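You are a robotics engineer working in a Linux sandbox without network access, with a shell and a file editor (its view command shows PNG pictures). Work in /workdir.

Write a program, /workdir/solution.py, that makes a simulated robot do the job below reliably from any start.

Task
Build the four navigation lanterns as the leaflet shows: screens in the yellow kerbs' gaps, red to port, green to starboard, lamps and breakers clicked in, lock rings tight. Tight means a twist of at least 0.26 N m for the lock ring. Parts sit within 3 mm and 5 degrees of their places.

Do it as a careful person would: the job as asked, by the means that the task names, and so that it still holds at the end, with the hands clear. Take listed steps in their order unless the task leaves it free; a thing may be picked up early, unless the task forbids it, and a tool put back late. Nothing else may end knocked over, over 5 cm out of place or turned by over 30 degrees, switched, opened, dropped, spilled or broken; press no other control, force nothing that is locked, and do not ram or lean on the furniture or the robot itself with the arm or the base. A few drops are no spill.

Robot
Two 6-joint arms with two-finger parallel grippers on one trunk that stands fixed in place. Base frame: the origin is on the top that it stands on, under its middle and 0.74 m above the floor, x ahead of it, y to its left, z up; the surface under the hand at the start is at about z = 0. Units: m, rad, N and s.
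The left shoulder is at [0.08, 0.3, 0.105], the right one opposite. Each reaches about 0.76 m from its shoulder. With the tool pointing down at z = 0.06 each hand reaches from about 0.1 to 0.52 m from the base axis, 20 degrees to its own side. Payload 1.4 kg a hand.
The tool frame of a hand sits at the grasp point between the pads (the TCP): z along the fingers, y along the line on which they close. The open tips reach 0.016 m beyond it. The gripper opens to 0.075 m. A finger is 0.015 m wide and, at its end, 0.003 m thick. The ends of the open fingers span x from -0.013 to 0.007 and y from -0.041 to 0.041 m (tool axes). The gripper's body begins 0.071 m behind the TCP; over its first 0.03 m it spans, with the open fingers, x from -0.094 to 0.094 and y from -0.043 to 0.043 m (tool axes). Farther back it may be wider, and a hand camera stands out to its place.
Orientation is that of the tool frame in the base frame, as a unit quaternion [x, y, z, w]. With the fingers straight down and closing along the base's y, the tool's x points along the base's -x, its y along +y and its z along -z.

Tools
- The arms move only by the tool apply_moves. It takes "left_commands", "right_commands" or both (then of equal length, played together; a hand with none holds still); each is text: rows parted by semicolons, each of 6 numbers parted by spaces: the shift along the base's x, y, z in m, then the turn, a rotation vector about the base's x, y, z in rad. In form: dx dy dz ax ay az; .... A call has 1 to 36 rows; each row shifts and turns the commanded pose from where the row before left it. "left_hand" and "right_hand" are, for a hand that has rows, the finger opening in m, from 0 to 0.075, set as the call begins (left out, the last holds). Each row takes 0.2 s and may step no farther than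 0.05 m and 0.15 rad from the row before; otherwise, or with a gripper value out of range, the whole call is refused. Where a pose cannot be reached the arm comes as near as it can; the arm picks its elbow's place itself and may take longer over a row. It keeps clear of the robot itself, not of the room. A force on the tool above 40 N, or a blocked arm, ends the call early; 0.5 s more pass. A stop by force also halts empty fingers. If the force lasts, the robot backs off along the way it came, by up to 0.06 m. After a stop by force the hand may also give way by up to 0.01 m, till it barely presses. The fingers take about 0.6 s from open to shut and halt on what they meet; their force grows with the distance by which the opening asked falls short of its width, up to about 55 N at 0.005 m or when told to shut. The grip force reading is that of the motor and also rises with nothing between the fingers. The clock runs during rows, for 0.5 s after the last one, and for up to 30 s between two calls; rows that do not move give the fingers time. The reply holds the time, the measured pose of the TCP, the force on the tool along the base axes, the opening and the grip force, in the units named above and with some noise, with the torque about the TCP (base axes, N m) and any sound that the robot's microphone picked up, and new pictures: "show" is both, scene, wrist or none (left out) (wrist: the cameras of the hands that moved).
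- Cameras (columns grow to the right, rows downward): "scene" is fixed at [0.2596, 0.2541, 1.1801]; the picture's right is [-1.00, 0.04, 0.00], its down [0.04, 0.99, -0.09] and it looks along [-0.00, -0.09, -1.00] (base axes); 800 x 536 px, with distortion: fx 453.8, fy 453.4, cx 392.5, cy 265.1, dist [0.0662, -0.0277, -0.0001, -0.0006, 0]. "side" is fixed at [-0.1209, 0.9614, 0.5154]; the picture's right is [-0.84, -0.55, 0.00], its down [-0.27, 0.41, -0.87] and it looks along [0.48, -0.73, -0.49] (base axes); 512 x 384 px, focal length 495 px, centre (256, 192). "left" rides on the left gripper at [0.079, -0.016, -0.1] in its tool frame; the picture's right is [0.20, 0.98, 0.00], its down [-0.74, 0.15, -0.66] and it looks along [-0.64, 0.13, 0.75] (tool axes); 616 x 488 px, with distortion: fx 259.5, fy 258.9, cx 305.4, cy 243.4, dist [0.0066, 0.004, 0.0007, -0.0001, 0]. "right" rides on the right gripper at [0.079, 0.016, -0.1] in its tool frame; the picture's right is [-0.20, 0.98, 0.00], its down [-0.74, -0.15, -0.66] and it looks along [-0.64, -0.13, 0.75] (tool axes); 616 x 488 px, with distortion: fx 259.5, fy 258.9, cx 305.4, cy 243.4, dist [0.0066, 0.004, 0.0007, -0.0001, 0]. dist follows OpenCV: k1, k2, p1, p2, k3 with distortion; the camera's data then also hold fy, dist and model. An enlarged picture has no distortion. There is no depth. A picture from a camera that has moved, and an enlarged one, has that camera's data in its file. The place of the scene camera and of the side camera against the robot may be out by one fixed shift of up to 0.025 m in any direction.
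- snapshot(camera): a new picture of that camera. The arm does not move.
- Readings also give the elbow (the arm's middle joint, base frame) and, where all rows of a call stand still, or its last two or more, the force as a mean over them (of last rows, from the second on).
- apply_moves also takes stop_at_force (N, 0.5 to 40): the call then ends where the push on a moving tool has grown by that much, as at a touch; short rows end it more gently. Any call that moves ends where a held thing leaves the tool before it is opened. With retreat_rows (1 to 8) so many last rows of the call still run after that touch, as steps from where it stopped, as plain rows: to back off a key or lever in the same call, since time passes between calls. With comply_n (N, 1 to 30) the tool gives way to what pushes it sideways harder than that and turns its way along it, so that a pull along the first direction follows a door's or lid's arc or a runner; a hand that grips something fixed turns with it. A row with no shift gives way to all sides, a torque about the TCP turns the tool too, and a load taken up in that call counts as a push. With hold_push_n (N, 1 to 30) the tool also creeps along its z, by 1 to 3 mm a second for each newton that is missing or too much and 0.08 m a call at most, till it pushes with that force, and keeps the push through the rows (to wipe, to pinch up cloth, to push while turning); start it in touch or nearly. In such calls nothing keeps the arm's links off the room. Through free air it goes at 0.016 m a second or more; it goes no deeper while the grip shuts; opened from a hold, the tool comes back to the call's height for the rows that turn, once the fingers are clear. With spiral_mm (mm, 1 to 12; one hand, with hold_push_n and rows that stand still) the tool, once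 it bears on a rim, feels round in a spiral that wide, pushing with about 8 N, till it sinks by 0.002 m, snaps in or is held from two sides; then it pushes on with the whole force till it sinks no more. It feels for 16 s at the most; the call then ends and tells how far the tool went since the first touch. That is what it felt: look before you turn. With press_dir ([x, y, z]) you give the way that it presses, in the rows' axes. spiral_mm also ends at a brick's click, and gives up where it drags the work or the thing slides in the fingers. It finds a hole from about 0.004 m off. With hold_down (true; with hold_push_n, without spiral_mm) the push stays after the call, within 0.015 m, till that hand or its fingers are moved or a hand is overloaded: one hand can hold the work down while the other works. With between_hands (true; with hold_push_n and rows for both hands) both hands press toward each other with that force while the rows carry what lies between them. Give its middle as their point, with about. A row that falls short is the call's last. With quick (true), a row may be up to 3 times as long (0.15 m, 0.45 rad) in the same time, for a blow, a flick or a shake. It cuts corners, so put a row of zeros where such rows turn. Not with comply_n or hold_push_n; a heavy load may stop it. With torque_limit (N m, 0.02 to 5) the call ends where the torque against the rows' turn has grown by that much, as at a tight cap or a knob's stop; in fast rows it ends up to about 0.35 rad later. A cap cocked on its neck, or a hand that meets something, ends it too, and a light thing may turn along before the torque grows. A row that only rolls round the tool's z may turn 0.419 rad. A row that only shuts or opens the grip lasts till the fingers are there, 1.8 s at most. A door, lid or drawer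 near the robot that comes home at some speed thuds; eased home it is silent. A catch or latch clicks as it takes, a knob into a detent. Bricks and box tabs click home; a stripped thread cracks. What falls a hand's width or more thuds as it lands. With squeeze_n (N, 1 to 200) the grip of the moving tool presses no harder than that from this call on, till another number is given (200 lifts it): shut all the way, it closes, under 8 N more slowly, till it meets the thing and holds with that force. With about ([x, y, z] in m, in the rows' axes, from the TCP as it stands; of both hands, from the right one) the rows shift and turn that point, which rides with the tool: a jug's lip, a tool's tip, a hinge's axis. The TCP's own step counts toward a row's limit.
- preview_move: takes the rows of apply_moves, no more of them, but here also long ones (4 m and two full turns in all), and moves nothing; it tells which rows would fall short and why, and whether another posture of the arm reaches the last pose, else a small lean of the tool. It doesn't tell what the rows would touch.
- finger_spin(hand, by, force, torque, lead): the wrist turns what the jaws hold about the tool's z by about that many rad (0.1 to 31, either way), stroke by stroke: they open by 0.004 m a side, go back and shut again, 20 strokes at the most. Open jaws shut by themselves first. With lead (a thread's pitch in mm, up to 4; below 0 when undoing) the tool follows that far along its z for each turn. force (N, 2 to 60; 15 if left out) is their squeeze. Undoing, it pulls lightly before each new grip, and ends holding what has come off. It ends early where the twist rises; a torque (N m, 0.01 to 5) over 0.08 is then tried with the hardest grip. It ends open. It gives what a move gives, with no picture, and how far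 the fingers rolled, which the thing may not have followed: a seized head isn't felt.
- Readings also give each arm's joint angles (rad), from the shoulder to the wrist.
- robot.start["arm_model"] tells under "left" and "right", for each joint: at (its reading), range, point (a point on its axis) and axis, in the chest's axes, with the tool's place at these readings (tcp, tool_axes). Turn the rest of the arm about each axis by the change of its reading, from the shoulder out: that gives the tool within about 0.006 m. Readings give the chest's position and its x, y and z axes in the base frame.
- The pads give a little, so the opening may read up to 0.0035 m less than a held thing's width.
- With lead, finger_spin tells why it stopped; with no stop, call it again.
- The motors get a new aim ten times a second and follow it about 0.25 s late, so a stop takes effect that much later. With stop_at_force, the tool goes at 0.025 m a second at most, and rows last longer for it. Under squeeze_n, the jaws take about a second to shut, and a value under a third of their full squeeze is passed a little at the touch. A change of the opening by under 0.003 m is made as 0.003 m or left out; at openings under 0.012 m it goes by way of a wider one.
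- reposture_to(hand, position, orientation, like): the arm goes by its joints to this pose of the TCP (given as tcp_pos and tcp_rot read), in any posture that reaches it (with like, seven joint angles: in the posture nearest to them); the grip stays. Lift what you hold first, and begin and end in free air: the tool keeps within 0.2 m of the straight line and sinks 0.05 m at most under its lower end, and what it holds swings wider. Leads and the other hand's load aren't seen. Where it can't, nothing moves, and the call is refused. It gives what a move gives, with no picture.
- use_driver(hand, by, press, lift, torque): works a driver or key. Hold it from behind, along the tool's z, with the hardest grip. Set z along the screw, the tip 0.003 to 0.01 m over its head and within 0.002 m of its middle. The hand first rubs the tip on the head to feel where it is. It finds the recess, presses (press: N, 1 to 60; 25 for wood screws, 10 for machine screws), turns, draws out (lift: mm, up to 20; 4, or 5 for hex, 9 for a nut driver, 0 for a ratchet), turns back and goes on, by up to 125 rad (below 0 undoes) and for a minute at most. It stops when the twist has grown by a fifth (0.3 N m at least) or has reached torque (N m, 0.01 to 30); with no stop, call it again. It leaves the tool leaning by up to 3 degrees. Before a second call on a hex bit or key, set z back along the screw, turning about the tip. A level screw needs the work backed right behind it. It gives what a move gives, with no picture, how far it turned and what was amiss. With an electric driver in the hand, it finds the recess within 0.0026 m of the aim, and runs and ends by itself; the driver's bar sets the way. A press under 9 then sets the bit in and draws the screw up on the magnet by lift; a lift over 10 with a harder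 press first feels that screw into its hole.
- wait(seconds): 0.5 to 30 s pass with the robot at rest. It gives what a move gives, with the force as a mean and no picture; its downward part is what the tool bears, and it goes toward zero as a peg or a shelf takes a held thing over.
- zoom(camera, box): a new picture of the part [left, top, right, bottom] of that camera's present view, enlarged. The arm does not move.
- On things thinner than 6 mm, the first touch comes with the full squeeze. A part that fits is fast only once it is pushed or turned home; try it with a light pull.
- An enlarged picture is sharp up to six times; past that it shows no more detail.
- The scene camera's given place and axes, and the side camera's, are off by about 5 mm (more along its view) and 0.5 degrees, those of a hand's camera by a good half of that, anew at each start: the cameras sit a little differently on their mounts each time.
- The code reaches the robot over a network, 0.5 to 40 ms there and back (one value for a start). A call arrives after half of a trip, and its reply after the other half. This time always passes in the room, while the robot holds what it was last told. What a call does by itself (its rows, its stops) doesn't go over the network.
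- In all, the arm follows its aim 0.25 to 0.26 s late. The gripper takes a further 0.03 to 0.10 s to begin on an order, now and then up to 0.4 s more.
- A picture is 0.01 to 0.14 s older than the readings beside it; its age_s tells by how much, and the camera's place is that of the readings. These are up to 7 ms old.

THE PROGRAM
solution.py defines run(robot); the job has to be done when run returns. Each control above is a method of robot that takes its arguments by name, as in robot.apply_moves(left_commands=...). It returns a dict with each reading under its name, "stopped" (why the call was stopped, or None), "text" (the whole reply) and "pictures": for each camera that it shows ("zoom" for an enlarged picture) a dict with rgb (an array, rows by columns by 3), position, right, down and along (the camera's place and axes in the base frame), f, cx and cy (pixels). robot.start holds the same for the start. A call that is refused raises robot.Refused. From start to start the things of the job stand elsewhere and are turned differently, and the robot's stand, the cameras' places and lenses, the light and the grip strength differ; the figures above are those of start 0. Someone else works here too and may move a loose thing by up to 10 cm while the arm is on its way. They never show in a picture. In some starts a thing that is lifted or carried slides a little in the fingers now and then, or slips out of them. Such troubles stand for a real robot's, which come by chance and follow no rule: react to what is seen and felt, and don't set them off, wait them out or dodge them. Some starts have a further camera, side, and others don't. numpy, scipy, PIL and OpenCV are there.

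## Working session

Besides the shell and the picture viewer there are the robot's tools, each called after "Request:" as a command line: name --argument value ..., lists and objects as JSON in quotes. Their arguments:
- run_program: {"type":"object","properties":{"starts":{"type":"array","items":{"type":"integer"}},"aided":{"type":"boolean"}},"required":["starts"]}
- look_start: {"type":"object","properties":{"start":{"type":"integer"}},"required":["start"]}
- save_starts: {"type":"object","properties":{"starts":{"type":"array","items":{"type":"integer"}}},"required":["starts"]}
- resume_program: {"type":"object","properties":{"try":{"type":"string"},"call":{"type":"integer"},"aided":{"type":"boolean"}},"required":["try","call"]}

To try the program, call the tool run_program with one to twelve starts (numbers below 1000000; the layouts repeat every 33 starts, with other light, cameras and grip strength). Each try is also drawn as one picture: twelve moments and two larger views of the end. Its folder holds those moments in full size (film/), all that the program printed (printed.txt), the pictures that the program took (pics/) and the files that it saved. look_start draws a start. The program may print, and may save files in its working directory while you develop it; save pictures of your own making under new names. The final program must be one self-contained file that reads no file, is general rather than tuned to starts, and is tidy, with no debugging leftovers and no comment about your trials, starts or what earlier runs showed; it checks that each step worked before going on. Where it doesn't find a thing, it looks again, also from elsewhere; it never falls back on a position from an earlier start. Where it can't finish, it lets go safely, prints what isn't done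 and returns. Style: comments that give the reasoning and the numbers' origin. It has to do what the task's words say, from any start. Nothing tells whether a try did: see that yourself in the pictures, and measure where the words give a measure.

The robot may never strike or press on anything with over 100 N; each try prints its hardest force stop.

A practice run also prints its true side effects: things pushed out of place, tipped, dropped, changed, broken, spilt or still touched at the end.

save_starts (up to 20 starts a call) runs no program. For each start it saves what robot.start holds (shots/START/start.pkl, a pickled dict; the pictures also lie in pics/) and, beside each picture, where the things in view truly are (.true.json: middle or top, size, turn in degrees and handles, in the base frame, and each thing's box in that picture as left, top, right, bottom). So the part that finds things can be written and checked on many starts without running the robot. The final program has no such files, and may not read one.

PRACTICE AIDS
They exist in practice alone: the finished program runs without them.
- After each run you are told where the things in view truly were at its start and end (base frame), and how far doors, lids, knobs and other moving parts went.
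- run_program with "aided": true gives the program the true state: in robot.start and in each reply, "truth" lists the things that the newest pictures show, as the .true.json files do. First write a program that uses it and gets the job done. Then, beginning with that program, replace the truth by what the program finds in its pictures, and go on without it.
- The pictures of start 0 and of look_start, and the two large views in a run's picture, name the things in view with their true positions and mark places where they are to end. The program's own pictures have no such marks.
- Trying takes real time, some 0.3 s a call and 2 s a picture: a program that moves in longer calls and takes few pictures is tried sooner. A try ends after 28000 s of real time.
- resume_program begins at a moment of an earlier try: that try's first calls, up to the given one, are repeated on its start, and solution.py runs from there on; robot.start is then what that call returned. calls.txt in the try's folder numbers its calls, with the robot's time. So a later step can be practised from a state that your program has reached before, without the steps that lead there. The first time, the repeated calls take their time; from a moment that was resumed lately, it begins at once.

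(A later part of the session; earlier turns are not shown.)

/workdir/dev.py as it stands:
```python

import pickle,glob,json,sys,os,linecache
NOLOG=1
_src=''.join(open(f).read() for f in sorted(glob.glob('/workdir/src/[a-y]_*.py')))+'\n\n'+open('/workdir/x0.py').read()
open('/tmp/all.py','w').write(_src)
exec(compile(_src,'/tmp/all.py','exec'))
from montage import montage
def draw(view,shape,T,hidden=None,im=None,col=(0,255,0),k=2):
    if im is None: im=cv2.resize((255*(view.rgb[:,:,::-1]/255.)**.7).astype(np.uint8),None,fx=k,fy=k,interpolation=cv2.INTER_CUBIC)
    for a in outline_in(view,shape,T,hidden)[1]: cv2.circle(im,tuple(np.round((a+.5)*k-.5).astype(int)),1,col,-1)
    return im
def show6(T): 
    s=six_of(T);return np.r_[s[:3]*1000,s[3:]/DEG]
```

```bash
cd /workdir; ls; wc src/*; cat build.py; cat ed.py; cat x0.py
```

```text
ba.py
barfit.py
bars.pkl
build.py
common.py
dev.py
e1.py
e2.py
e3.py
e4.py
e5.py
e6.py
ed.py
errm.py
exp.py
fake.py
kin.py
lib0.py
montage.py
pics
runs
shots
solution.py
src
src_016
src_019
src_021
start0
t1.py
t10.py
t11.py
t12.py
t13.py
t14.py
t15.py
t16.py
t17.py
t18.py
t19.py
t2.py
t20.py
t21.py
t22.py
t23.py
t24.py
t25.py
t25b.py
t26.py
t27.py
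t28.py
t29.py
t3.py
t30.py
t31.py
t32.py
t33.py
t34.py
t35.py
t36.py
t37.py
t38.py
t39.py
t4.py
t40.py
t41.py
t42.py
t43.py
t44.py
t45.py
t46.py
t47.py
t48.py
t49.py
t5.py
t50.py
t51.py
t52.py
t53.py
t54.py
t6.py
t7.py
t8.py
t9.py
tmp
x0.py
x1.py
x2.py
x3.py
x4.py
x5.py
x6.py
x7.py
x8.py
   193   1095   7574 src/a_base.py
   343   2257  17738 src/b_vision.py
   124   1071   7429 src/c_models.py
   292   1768  14917 src/d_arm.py
   356   2732  20128 src/e_plan.py
   200   1365  10875 src/f_bench.py
   338   2309  19190 src/g_survey.py
   281   2024  16732 src/h_hands.py
   357   2393  19816 src/i_job.py
  2484  17014 134399 total
import glob,sys
src=''.join(open(f).read() for f in sorted(glob.glob('/workdir/src/[a-y]_*.py')))
for f in sys.argv[1:]: src+='\n\n'+open(f).read()
open('/workdir/solution.py','w').write(src)
compile(src,'solution.py','exec')
import os
def _p(path):
    if os.path.exists(path) and not os.path.isdir(path): return path
    return '/workdir/src/'+path+('' if path.endswith('.py') else '.py')
def sub(path,old,new):
    path=_p(path);s=open(path).read(); assert s.count(old)==1,(path,old,s.count(old)); open(path,'w').write(s.replace(old,new))
def between(path,a,b,new):
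    path=_p(path);s=open(path).read(); assert s.count(a)==1,(path,a,s.count(a)); i=s.index(a); j=len(s) if b is None else s.index(b,i); open(path,'w').write(s[:i]+new+s[j:])
import pickle, time, os
np.set_printoptions(precision=1,suppress=True,linewidth=190,floatmode='fixed')
def s6(s): return np.r_[s[:3]/MM,s[3:]/DEG]
DEBUG=True
SHOWN=[0];JOB=[];CALLS=[0]
def note(tag,view,shape,fit,expected,hidden=None,keep=True,frame=None,more=''):
    SHOWN[0]+=1
    m=shift(*shape.middle) if hasattr(shape,'middle') else inv(expected)@view.tool
    if frame is None: d=step_between(expected@m,fit.pose@m)
    else: d=six_of(inv(frame)@fit.pose@inv(expected)@frame)
    print('  ',tag,f'#{SHOWN[0]} c{CALLS[0]}',round(fit.support,2),fit.count,s6(d),more)
    if keep:
        im=(255*(view.rgb[:,:,::-1]/255.)**.7).astype(np.uint8)
        for p in outline_in(view,shape,fit.pose,hidden)[1]: cv2.circle(im,tuple(np.round(p).astype(int)),1,(0,255,0),-1)
        cv2.imwrite(f'fit{SHOWN[0]:03d}_{tag}.jpg',im)
    if tag in('hold','seated','locate'):
        pickle.dump(dict(pose=view.pose,tool=view.tool,opening=view.opening,focal=view.focal,centre=view.centre,dist=view.dist,fit=fit.pose,expected=expected,call=CALLS[0],
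            shape=[k for k,v in globals().items() if v is shape][0],jpg=cv2.imencode('.jpg',view.rgb,[cv2.IMWRITE_JPEG_QUALITY,95])[1]),open(f'fit{SHOWN[0]:03d}.pkl','wb'))
def heard(reply):
    CALLS[0]+=1
    for l in reply['text'].split('\n'):
        if l.startswith(('heard','stopped')) or 'reach' in l: print(f'   !! c{CALLS[0]}',l[:200])
def route_note(part,R):
    print('  ',part,f'{part.score:.2f}',part.middle()/MM,[('LR'[t.arm],round(180-lean_of(t.takes)/DEG),round(180-lean_of(t.puts)/DEG),round(t.grip.width/MM),float(round(t.grip.doubt,1)),float(round(min(t.cost,999),1)),*map(int,t.end.pose[:2,3]/MM)) for t in R])
def survey_note(S,view,maps):
    SHOWN[0]+=1;P=S.bench.loose()
    print('   survey',f'#{SHOWN[0]} c{CALLS[0]}',view.camera,S.sure_parts(),len(S.bench.parts),[f'{p} {p.score:.2f}' for p in P if p.score<.68])
    im=view.rgb[:,:,::-1].copy();im[view.covered>0]//=2
    for p in P:
        for a in outline_in(view,p.shape,p.pose)[1]: cv2.circle(im,tuple(np.round(a).astype(int)),1,(0,255,0),-1)
        cv2.putText(im,f'{p.colour[:3]} {p.kind.name[:4]} {p.score:.2f}',tuple(np.round(view.project(p.middle())).astype(int)-40),0,len(im)/2300,(0,255,255),2)
    k=min(1,1400/im.shape[1]);cv2.imwrite(f'fit{SHOWN[0]:03d}_survey.jpg',cv2.resize(im,None,fx=k,fy=k,interpolation=cv2.INTER_AREA))
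def dump(job,name='state.pkl'):
    b=job.bench;S=job.survey
    pickle.dump(dict(bar=b.bar,parts=[(p.kind.name,p.colour,p.pose,p.score,p.built) for p in b.parts],leaflet=S.leaflet,seen=S.seen,wooden=S.wooden,strange=S.strange,correction=S.correction,
        arms=[(a.errors,a.mount,a.given_mount) for a in job.arms]),open(name,'wb'))
import builtins
_LOG=[]
def print(*a,**k):
    if not os.path.exists('/workdir/dev.py') or 'NOLOG' not in globals():
        if not _LOG: _LOG.append(open('log.txt','w'))
        builtins.print(*a,file=_LOG[0],flush=True)
        if not(a and str(a[0]).startswith(('Not done','All four','Giving','SUM'))): return
    builtins.print(*a,**k)
OFFSET=[np.zeros(2)]
def test_offset(seat): return OFFSET[0]
```

```bash
cd /workdir; cat src/a_base.py src/b_vision.py
```

```text
"""Builds the four navigation lanterns in the leaflet's order: lamps, screens, lenses, lock rings, breakers.

The arms' readings are some millimetres and degrees off, and the fits leave under a millimetre of play. So every
pose comes from fitting a wire model to the edges in a picture: the scene camera finds the bar and the parts,
views of the bar calibrate each arm, and before each fit the hand's camera sees the held part and its seat together.

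Poses are 4 x 4 matrices, in metres. The world frame is the base frame as the scene camera sees it, with z = 0 on
the bench.
"""
import itertools

import cv2
import numpy as np
from scipy.optimize import least_squares
from scipy.spatial.transform import Rotation

MM = 1e-3
DEG = np.pi / 180
UP = np.array([0.0, 0.0, 1.0])


class Trouble(Exception):
    """A step did not work; the caller may look again and repeat it."""


class NoWay(Trouble):
    """A move was not begun."""


class Stopped(Trouble):
    """A move ended early."""


# ------------------------------------------------------------------------------------------------------- poses

def shift(x=0.0, y=0.0, z=0.0):
    T = np.eye(4)
    T[:3, 3] = x, y, z
    return T


def turn(axis, angle):
    """A turn about the x (0), y (1) or z (2) axis; an array of angles gives an array of turns."""
    T = np.zeros(np.shape(angle) + (4, 4))
    i, j = (axis + 1) % 3, (axis + 2) % 3
    T[..., axis, axis] = T[..., 3, 3] = 1
    T[..., i, i] = T[..., j, j] = np.cos(angle)
    T[..., j, i] = np.sin(angle)
    T[..., i, j] = -T[..., j, i]
    return T


def pose_of(six):
    """The pose with a shift six[:3] and a rotation vector six[3:]."""
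    T = shift(*six[:3])
    T[:3, :3] = cv2.Rodrigues(np.array(six[3:], float))[0]
    return T


def six_of(T):
    return np.r_[T[:3, 3], Rotation.from_matrix(T[:3, :3]).as_rotvec()]


def inv(T):
    return np.linalg.inv(T)


def carry(T, points):
    """Points given in the frame T, in the outer frame; an array of frames carries them once each."""
    points = np.asarray(points)
    return points @ np.swapaxes(T[..., :3, :3], -1, -2) + (T[..., None, :3, 3] if points.ndim > 1 else T[..., :3, 3])


def step_between(A, B):
    """Shift and rotation vector, along the outer axes, that take pose A to pose B."""
    return np.r_[B[:3, 3] - A[:3, 3], Rotation.from_matrix(B[:3, :3] @ A[:3, :3].T).as_rotvec()]


def stepped(T, six):
    S = pose_of(np.r_[0, 0, 0, six[3:]]) @ T
    S[..., :3, 3] = T[..., :3, 3] + six[:3]
    return S


def raised(T, height):
    return shift(z=height) @ T


def line_between(A, B, pace):
    """Poses from A (left out) to B, `pace` metres apart; a turn counts by its arc 0.15 m from the axis."""
    step = step_between(A, B)
    count = 1 + int(max(np.linalg.norm(step[:3]), 0.15 * np.linalg.norm(step[3:])) / pace)
    return [stepped(A, step * (k + 1) / count) for k in range(count)]


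def unit(v):
    return v / np.maximum(np.linalg.norm(v, axis=-1, keepdims=True), 1e-12)


def wrap(angle):
    return (angle + np.pi) % (2 * np.pi) - np.pi


def heading_of(v):
    return np.arctan2(v[..., 1], v[..., 0])


def lean_of(T):
    """The angle between a pose's z axis and the vertical."""
    return np.arccos(np.clip(T[..., 2, 2], -1, 1))


# -------------------------------------------------------------------------------------------------- kinematics
# Both arms are the same chain (lengths and limits from robot.start["arm_model"]): yaw, three parallel pitch
# joints, a sideways tilt and a roll. The TCP lies 44 mm beside the roll axis. All functions also take arrays.

FOOT = {'left': np.array([0.06, 0.3, 0.0]), 'right': np.array([0.06, -0.3, 0.0])}
SHOULDER_OUT, SHOULDER_UP = 0.02, 0.105
UPPER_ARM, FOREARM, FOREARM_BEND, WRIST_LINK = 0.264, np.hypot(0.245, 0.06), np.arctan2(0.06, 0.245), 0.074
WRIST_IN_TOOL = np.array([-0.044, 0.0, -0.1662])
JOINT_LOW = np.array([-2.583, -1.536, 0.035, -1.536, -1.536, -2.059]) + 0.033  # the joints stop short of their ranges
JOINT_HIGH = np.array([2.583, 2.059, 3.054, 1.536, 1.536, 2.059]) - 0.033
DOWN = np.diag([-1.0, 1.0, -1.0, 1.0])


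def pitch_of(q):
    return q[..., 1:4].sum(axis=-1) - np.pi


def link_points(q):
    """Shoulder, elbow, wrist pitch joint and wrist centre, from the arm's foot."""
    upper, fore, pitch = q[..., 1], q[..., 1] + q[..., 2] - np.pi / 2 - FOREARM_BEND, pitch_of(q)
    out = np.stack([SHOULDER_OUT + 0 * upper, UPPER_ARM * np.sin(upper), FOREARM * np.cos(fore),
                    -WRIST_LINK * np.sin(pitch)], axis=-1).cumsum(axis=-1)
    up = np.stack([SHOULDER_UP + 0 * upper, UPPER_ARM * np.cos(upper), -FOREARM * np.sin(fore),
                   -WRIST_LINK * np.cos(pitch)], axis=-1).cumsum(axis=-1)
    return np.stack([out * np.cos(q[..., :1]), out * np.sin(q[..., :1]), up], axis=-1)


def forward(q):
    """The tool's pose from the arm's foot."""
    T = turn(2, q[..., 0]) @ turn(1, pitch_of(q)) @ turn(0, q[..., 4]) @ turn(2, q[..., 5]) @ DOWN
    T[..., :3, 3] = link_points(q)[..., 3, :] - T[..., :3, :3] @ WRIST_IN_TOOL
    return T


def arm_plane_joints(out, up, pitch):
    """The three pitch joints, elbow up, for a wrist centre at (out, up); NaN where the arm is too short."""
    out, up = out - SHOULDER_OUT + WRIST_LINK * np.sin(pitch), up - SHOULDER_UP + WRIST_LINK * np.cos(pitch)
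    span = np.hypot(out, up)
    most = UPPER_ARM + FOREARM - 1e-6  # noise may put a stretched arm's reading a little beyond that
    span = np.where((span > 0.03) & (span < most + 5 * MM), np.minimum(span, most), np.nan)
    shoulder = np.arctan2(out, up) - np.arccos((UPPER_ARM ** 2 + span ** 2 - FOREARM ** 2) / (2 * UPPER_ARM * span))
    elbow = np.pi + FOREARM_BEND - np.arccos((UPPER_ARM ** 2 + FOREARM ** 2 - span ** 2) / (2 * UPPER_ARM * FOREARM))
    return shoulder, elbow, pitch + np.pi - shoulder - elbow


def inverse(T):
    """The joint angles for a tool pose from the arm's foot."""
    wrist = carry(T, WRIST_IN_TOOL)
    yaw = heading_of(wrist)
    M = turn(2, -yaw) @ T @ DOWN
    pitch, roll = np.arctan2(M[..., 0, 2], M[..., 2, 2]), np.arctan2(M[..., 1, 0], M[..., 1, 1])
    in_plane = arm_plane_joints(np.hypot(wrist[..., 0], wrist[..., 1]), wrist[..., 2], pitch)
    return np.stack([yaw, *in_plane, -np.arcsin(np.clip(M[..., 1, 2], -1, 1)), roll], axis=-1)


def slack_of(q):
    """How far (rad) a posture is from the nearest joint limit and from a stretched elbow; below 0 if beyond."""
    slack = np.minimum(q - JOINT_LOW, JOINT_HIGH - q).min(axis=-1)
    return np.nan_to_num(np.minimum(slack, (q[..., 2] - FOREARM_BEND - 0.3) / 3), nan=-1.0)


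def sag_levers(q):
    """How far (m, level) the weight beyond each joint hangs out from it; the links sag in proportion."""
    in_plane = q * [0, 1, 1, 1, 1, 1]
    shoulder, elbow, knuckle, _ = np.moveaxis(link_points(in_plane)[..., 0], -1, 0)
    out, aside, _ = np.moveaxis(carry(forward(in_plane), [-0.035, 0.0, -0.11]), -1, 0)
    return np.stack([0 * out, knuckle - shoulder, out - elbow, out - knuckle, -aside * np.cos(pitch_of(q)), 0 * out],
                    axis=-1)


def joint_distance(a, b):
    """A measure (rad) of how far the tool turns and travels between two postures."""
    change = b - a
    return max(np.linalg.norm([change[0], change[1:4].sum(), change[4], change[5]]), 1.5 * np.abs(change[:3]).max())


def joint_path(postures, pace):
    """Postures about `pace` apart along straight lines through the given ones."""
    legs = [np.linspace(a, b, 2 + int(joint_distance(a, b) / pace))[1:] for a, b in zip(postures, postures[1:])]
    return np.vstack([postures[0], *legs])


# -------------------------------------------------------------------------------------------------- wire models

def segment(a, b, spacing):
    a, b = np.array(a, float), np.array(b, float)
    count = max(2, int(np.linalg.norm(b - a) / spacing))
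    share = (np.arange(count)[:, None] + 1) / (count + 1)
    return a + (b - a) * share, np.tile(unit(b - a), (count, 1))


def arc(radius, z, spacing, first=0.0, last=2 * np.pi):
    count = max(3, int(radius * (last - first) / spacing))
    a = first + (last - first) * (np.arange(count) + 0.5) / count
    return np.c_[radius * np.cos(a), radius * np.sin(a), np.full(count, z)], np.c_[-np.sin(a), np.cos(a), 0 * a]


def rectangle(x0, x1, y0, y1, z, spacing):
    corners = [(x0, y0, z), (x1, y0, z), (x1, y1, z), (x0, y1, z)]
    return joined([segment(corners[i], corners[(i + 1) % 4], spacing) for i in range(4)])


def joined(edges):
    return tuple(np.concatenate(column) for column in zip(*edges))


class Tube:
    """A tube round the z axis (sizes in mm), or the piece of one within `half` degrees of the x axis."""

    def __init__(self, inner, outer, bottom, top, half=180.0, rims='bt'):
        self.inner, self.outer, self.bottom, self.top = inner * MM, outer * MM, bottom * MM, top * MM
        self.half, self.rims = half * DEG, rims

    def contains(self, P, margin):
        r = np.hypot(P[..., 0], P[..., 1])
        inside = (r < self.outer + margin) & (P[..., 2] > self.bottom - margin) & (P[..., 2] < self.top + margin)
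        if self.inner:
            inside &= r > self.inner - margin
        if self.half < np.pi:
            inside &= np.abs(np.arctan2(P[..., 1], P[..., 0])) < self.half + margin / self.outer
        return inside

    def edges(self, eye, spacing):
        radii = [self.outer, self.inner] if self.inner else [self.outer]
        heights = [z for z, rim in ((self.bottom, 'b'), (self.top, 't')) if rim in self.rims]
        found = [arc(r, z, spacing, -self.half, self.half) for r in radii for z in heights]
        uprights = []
        if np.hypot(eye[0], eye[1]) > self.outer:
            spread = np.arccos(self.outer / np.hypot(eye[0], eye[1]))
            uprights = [(self.outer, a) for a in wrap(heading_of(eye) + np.array([-spread, spread]))
                        if abs(a) <= self.half]
        if self.half < np.pi:
            uprights += list(itertools.product(radii, (-self.half, self.half)))
            for a, z in itertools.product((-self.half, self.half), heights):
                found.append(segment(*[(r * np.cos(a), r * np.sin(a), z) for r in radii], spacing))
        for r, a in uprights:
            found.append(segment(*[(r * np.cos(a), r * np.sin(a), z) for z in (self.bottom, self.top)], spacing))
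        return found

    def hull(self):
        return np.vstack([arc(self.outer, z, self.outer / 3, -self.half, self.half)[0]
                          for z in (self.bottom, self.top)])

    def pieces(self):
        """Convex pieces that make up the solid, each given by its corners."""
        if not self.inner:
            return self.hull()[None]
        cuts = np.linspace(-self.half, self.half, 2 + int(self.half / (12 * DEG)))
        return np.array([[(r * np.cos(a), r * np.sin(a), z) for a in pair for r in (self.inner, self.outer)
                          for z in (self.bottom, self.top)] for pair in zip(cuts, cuts[1:])])


class Block:
    """A box centred on the z axis, its edges rounded off (sizes in mm)."""

    def __init__(self, depth, width, bottom, top, rounding=0.0):
        self.x, self.y, self.bottom, self.top = depth / 2 * MM, width / 2 * MM, bottom * MM, top * MM
        self.middle = np.array([0, 0, self.bottom + self.top]) / 2
        self.rounding = rounding * MM
        self.core = np.array([self.x, self.y, (self.top - self.bottom) / 2]) - self.rounding

    def contains(self, P, margin):
        beyond = np.abs(P - self.middle) - self.core
        depth = np.linalg.norm(np.maximum(beyond, 0), axis=-1) + np.minimum(beyond.max(axis=-1), 0)
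        return depth < self.rounding + margin

    def edges(self, eye, spacing):
        found = []
        for along, signs in itertools.product(np.eye(3), itertools.product((-1, 1), repeat=2)):
            corner = np.insert(signs, along.argmax(), 0)
            at = self.middle + corner * self.core
            grazing = unit(np.cross(along, eye - at))  # an outline runs where the line of sight grazes the rounding
            outward = next((n for n in (grazing, -grazing) if (n * corner >= 0).all()), unit(corner))
            found.append(segment(*(at + self.rounding * outward + end * along * self.core for end in (-1, 1)), spacing))
        return found

    def hull(self):
        return np.array(list(itertools.product((-self.x, self.x), (-self.y, self.y), (self.bottom, self.top))))

    def pieces(self):
        return self.hull()[None]


def sight_lines(P, eye, reach):
    """Points along the lines of sight from P toward the eye, closest together near P."""
    steps = np.linspace(0.15, 1, 24) ** 2 * reach
    return P[:, None] + unit(eye - P)[:, None] * steps[None, :, None]


class Shape:
    """A rigid thing made of tubes and blocks. Its origin is the middle of its underside, z is its axis."""

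    def __init__(self, *solids):
        self.solids = solids
        self.hull = np.vstack([solid.hull() for solid in solids])
        self.height = self.hull[:, 2].max()
        self.middle = (self.hull.min(axis=0) + self.hull.max(axis=0)) / 2
        self.radius = np.hypot(self.hull[:, 0], self.hull[:, 1]).max()

    def contains(self, P, margin):
        return np.any([solid.contains(P, margin) for solid in self.solids], axis=0)

    def wires(self, eye):
        """Points and tangents of the edges seen from `eye`, and the colour step across them (None: any)."""
        P, T = joined([edge for solid in self.solids for edge in solid.edges(eye, 1.6 * MM)])
        seen = ~self.contains(sight_lines(P, eye, 0.06), -0.15 * MM).any(axis=1)
        return P[seen], T[seen], None


# ----------------------------------------------------------------------------------------------------- pictures

class View:
    """One picture with its camera's pose (x right, y down, z along the view)."""

    def __init__(self, picture, camera='scene'):
        self.camera, self.rgb = camera, np.asarray(picture['rgb'])
        self.size = np.array(self.rgb.shape[1::-1])
        self.pose = shift(*picture['position'])
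        axes = np.array([picture['right'], picture['down'], picture['along']]).T
        self.pose[:3, :3] = Rotation.from_matrix(axes).as_matrix()
        self.focal = np.array([picture['f'], picture.get('fy') or picture['f']])
        self.centre = np.array([picture['cx'], picture['cy']]) - 0.5  # cx, cy count from the picture's corner
        self.dist = picture.get('dist')
        self.covered = np.zeros(self.rgb.shape[:2], np.uint8)
        self._smooth = {}

    def pixels(self):
        return np.stack(np.meshgrid(*map(np.arange, self.size)), axis=-1)

    def project(self, P):
        C = (np.asarray(P) - self.pose[:3, 3]) @ self.pose[:3, :3]
        depth = np.maximum(C[..., 2], 1e-3)
        x, y = np.clip(C[..., 0] / depth, -50, 50), np.clip(C[..., 1] / depth, -50, 50)
        if self.dist is not None:
            k1, k2, p1, p2, k3 = self.dist
            r2 = np.minimum(x * x + y * y, 2.5)  # the polynomial holds only as far out as the picture's corners
            gain = 1 + r2 * (k1 + r2 * (k2 + r2 * k3))
            x, y = (x * gain + 2 * p1 * x * y + p2 * (r2 + 2 * x * x),
                    y * gain + 2 * p2 * x * y + p1 * (r2 + 2 * y * y))
        return np.stack([x, y], axis=-1) * self.focal + self.centre

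    def on_level(self, pixels, z=0.0):
        """Where some pixels' lines of sight meet a level; distortion is left out, as only whole scene views have much."""
        rays = np.insert((pixels - self.centre) / self.focal, 2, 1, axis=-1) @ self.pose[:3, :3].T
        return self.pose[:3, 3] + rays * (z - self.pose[2, 3]) / np.minimum(rays[..., 2:], -1e-3)

    def shows(self, pixels, border=3):
        inside = ((pixels > border) & (pixels < self.size - 1 - border)).all(axis=-1)
        at = np.clip(np.round(pixels), 0, self.size - 1).astype(int)
        return inside & (self.covered[at[..., 1], at[..., 0]] == 0)

    def cover(self, points, margin=2):
        """Marks the outline of a convex thing as hiding whatever lies behind it."""
        outline = cv2.convexHull(np.round(self.project(points)).astype(np.int32))
        cv2.fillConvexPoly(self.covered, outline, 1)
        cv2.polylines(self.covered, [outline], True, 1, 2 * margin)

    def cover_balls(self, centres, radius):
        """Marks the convex thing that some balls of one radius span, as far as it lies ahead of the camera."""
        ball = radius * unit(np.array([p for p in itertools.product((-1, 0, 1), repeat=3) if any(p)]))
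        points = (np.array(centres)[:, None] + ball).reshape(-1, 3)
        ahead = carry(inv(self.pose), points)[:, 2] > 0.02
        if ahead.any():
            self.cover(points[ahead], 1)

    def enlarged(self, power):
        """The same view with `power` times the pixels each way and without distortion."""
        large = View({'rgb': np.zeros((*self.size[::-1] * power, 3), np.uint8), 'position': self.pose[:3, 3],
                      **dict(zip(('right', 'down', 'along'), self.pose[:3, :3].T)), 'f': self.focal[0] * power,
                      'cx': (self.centre[0] + 0.5) * power, 'cy': (self.centre[1] + 0.5) * power})
        rays = (self.pixels() - self.centre) / self.focal[0]
        source = self.project(carry(self.pose, np.insert(rays, 2, 1, axis=-1))).astype(np.float32)
        large.rgb = self.sample(cv2.resize(source, tuple(large.size)), 0.3).astype(np.uint8)
        return large

    def paste(self, piece):
        """Pastes in an enlarged picture from the same camera, brought to this one's exposure; gives its place."""
        scale = self.focal / piece.focal
        M = np.c_[np.diag(scale), self.centre - scale * piece.centre]
        inside = cv2.warpAffine(np.ones(piece.rgb.shape[:2], np.uint8), M, tuple(self.size), flags=cv2.INTER_NEAREST) > 0
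        colours = cv2.warpAffine(piece.rgb, M, tuple(self.size), borderMode=cv2.BORDER_REPLICATE)[inside]
        gain = np.median((self.rgb[inside] + 1.0) / (colours + 1.0), axis=0)
        self.rgb[inside] = np.minimum(colours * gain, 255)
        return inside

    def smooth(self, blur):
        if blur not in self._smooth:
            self._smooth[blur] = cv2.GaussianBlur(self.rgb.astype(np.float32), (0, 0), blur)
        return self._smooth[blur]

    def sample(self, pixels, blur=1.0):
        """Colours at a two-dimensional array of pixel places."""
        pixels = pixels.astype(np.float32)
        return cv2.remap(self.smooth(blur), pixels[..., 0], pixels[..., 1], cv2.INTER_LINEAR,
                         borderMode=cv2.BORDER_REPLICATE)

    def scale_at(self, point):
        """Pixels to the metre at a point."""
        return self.focal[0] / max((point - self.pose[:3, 3]) @ self.pose[:3, 2], 0.02)


def outline_in(view, shape, T, hidden=None):
    """A shape's visible edge points: in its own frame, as pixels, their normals in the picture, colour steps."""
    P, tangents, steps = shape.wires(carry(inv(T), view.pose[:3, 3]))
    W = carry(T, P)
    pixels = view.project(W)
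    along = unit(view.project(carry(T, P + 1e-4 * tangents)) - pixels)
    keep = view.shows(pixels)
    if hidden is not None and keep.any():
        keep[keep] = ~hidden(sight_lines(W[keep], view.pose[:3, 3], 0.09)).any(axis=1)
    return P[keep], pixels[keep], np.c_[along[:, 1], -along[:, 0]][keep], None if steps is None else steps[keep]


def edge_strength(change, steps):
    """How strongly a colour change looks like the edge; rows of `change` belong to rows of `steps`."""
    if steps is None:
        return np.linalg.norm(change, axis=-1)
    return (change * steps[:, None]).sum(axis=-1)


def nearest_edges(view, pixels, normals, steps, reach):
    """For each point, how far along its normal the best edge lies (pixels) and how strong that is."""
    offsets = np.arange(-np.ceil(reach) - 1, np.ceil(reach) + 1.1, 0.5)
    colours = view.sample(pixels[:, None] + normals[:, None] * offsets[None, :, None], 1.0)
    strength = edge_strength(colours[:, 2:] - colours[:, :-2], steps)
    before, here, after = strength[:, :-2], strength[:, 1:-1], strength[:, 2:]
    offsets = offsets[2:-2]
    # A weak edge where the model expects one counts for as much as a strong one at the end of the search.
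    merit = np.where((here >= before) & (here >= after), np.maximum(here, 0), 0) ** 0.5 / (1 + (offsets / reach) ** 2)
    best = merit.argmax(axis=1)
    row = np.arange(len(pixels))
    a, b, c = before[row, best], here[row, best], after[row, best]
    found = merit[row, best] > 0
    return offsets[best] + found * 0.25 * (a - c) / np.minimum(a - 2 * b + c, -1e-6), np.where(found, b, 0)


class Fit:
    """A fitted pose, the share of the model's edges found in the pictures, and how well each axis is known."""

    def __init__(self, pose, support, count=0, information=None):
        self.pose, self.support, self.count, self.information = pose, support, count, information


def fit_pose(views, shape, start, frame, sigma, reaches, hidden=None, expected=None):
    """Moves a shape from `start` until its edges lie on the pictures' edges.

    The pose is expected within `sigma` (three shifts, three turns, along and about the axes of `frame`) of
    `expected`. `reaches` are the search distances of the successive passes in metres at the shape.
    """
    expected = start if expected is None else expected
    local = inv(frame) @ expected
    x = six_of(inv(frame) @ start @ inv(local))
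    stiffness = np.diag(np.asarray(sigma, float) ** -2)
    support, count, information = 0.0, 0, np.zeros((6, 6))
    for reach in reaches:
        T = frame @ pose_of(x) @ local
        rows, gaps, weights, widths, limits = [], [], [], [], []
        for view in views:
            P, pixels, normals, steps = outline_in(view, shape, T, hidden)
            if len(P) < 5:
                continue
            W = carry(T, P)
            scale = view.scale_at(np.median(W, axis=0))
            span = float(np.clip(reach * scale, 2.0, 40.0))
            gap, strength = nearest_edges(view, pixels, normals, steps, span)
            moves = [frame @ pose_of(x + 1e-5 * axis) @ local for axis in np.eye(6)]
            rows.append(np.array([((view.project(carry(M, P)) - pixels) * normals).sum(axis=1) / 1e-5
                                  for M in moves]).T)
            gaps.append(gap)
            weights.append(np.clip((strength - 1.5) / 5, 0, 1))  # grain alone gives steps of about 1.5 grey levels
            widths.append(np.full(len(P), max(span / 4, 0.5)))
            limits.append(np.full(len(P), max(0.3 * MM * scale, 1.2)))
        if not rows:
            return Fit(T, 0.0, 0, information)
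        J, gap, weight, width = (np.concatenate(column) for column in (rows, gaps, weights, widths))
        dx = np.zeros(6)
        for _ in range(6):
            # Neighbouring points err alike, so each counts as if it were good to 1.5 pixels only.
            w = weight / (1 + ((gap - J @ dx) / width) ** 2) / 1.5 ** 2
            information = J.T * w @ J
            dx = np.linalg.solve(information + stiffness, J.T * w @ gap - stiffness @ x)
        x = x + dx
        count = len(gap)
        support = float(np.mean(np.minimum(2 * weight, 1) * (np.abs(gap - J @ dx) < np.concatenate(limits))))
    return Fit(frame @ pose_of(x) @ local, support, count, information)


def shift_scores(view, shape, T, span, hidden=None):
    """Slides a shape's outline over the picture by up to `span` pixels; gives the shifts and how well each fits."""
    P, pixels, normals, steps = outline_in(view, shape, T, hidden)
    if len(P) < 10:
        return np.zeros((1, 2)), np.zeros(1)
    stride = float(np.clip(np.round(span / 10), 1, 3))
    pick = np.linspace(0, len(P) - 1, min(len(P), 160 if span < 50 else 400)).astype(int)
    pixels, normals, steps = pixels[pick], normals[pick], None if steps is None else steps[pick]
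    line = np.arange(-int(span / stride), int(span / stride) + 1) * stride
    slides = np.array([s for s in itertools.product(line, line) if np.hypot(*s) <= span + 1])
    at = pixels[:, None] + slides[None]
    across = normals[:, None] * stride
    strength = edge_strength(view.sample(at + across, stride) - view.sample(at - across, stride), steps)
    return slides, (strength / (np.abs(strength) + 15)).mean(axis=0)  # saturates: many edges beat a few bright ones


def best_shift(view, shape, T, reach, hidden=None):
    """The best score and pixel shift of a shape's outline within `reach` (m)."""
    slides, scores = shift_scores(view, shape, T, min(reach * view.scale_at(T[:3, 3]), 100), hidden)
    return float(scores.max()), slides[scores.argmax()]


def likely_shifts(view, shape, T, span, count):
    """The best few pixel shifts of a shape's outline that lie well apart."""
    slides, scores = shift_scores(view, shape, T, span)
    for _ in range(count):
        best = slides[scores.argmax()]
        scores[np.linalg.norm(slides - best, axis=1) < span / 5] = -np.inf
        yield best


def slid(view, T, pixels, point, level=True):
    """The pose T shifted so that `point` moves by `pixels` in the picture: level, or else square to the view."""
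    axes = np.eye(3)[:2] if level else view.pose[:3, :2].T
    J = np.array([view.project(point + 1e-3 * axis) - view.project(point) for axis in axes]).T / 1e-3
    return shift(*(np.linalg.solve(J, pixels) @ axes)) @ T
```

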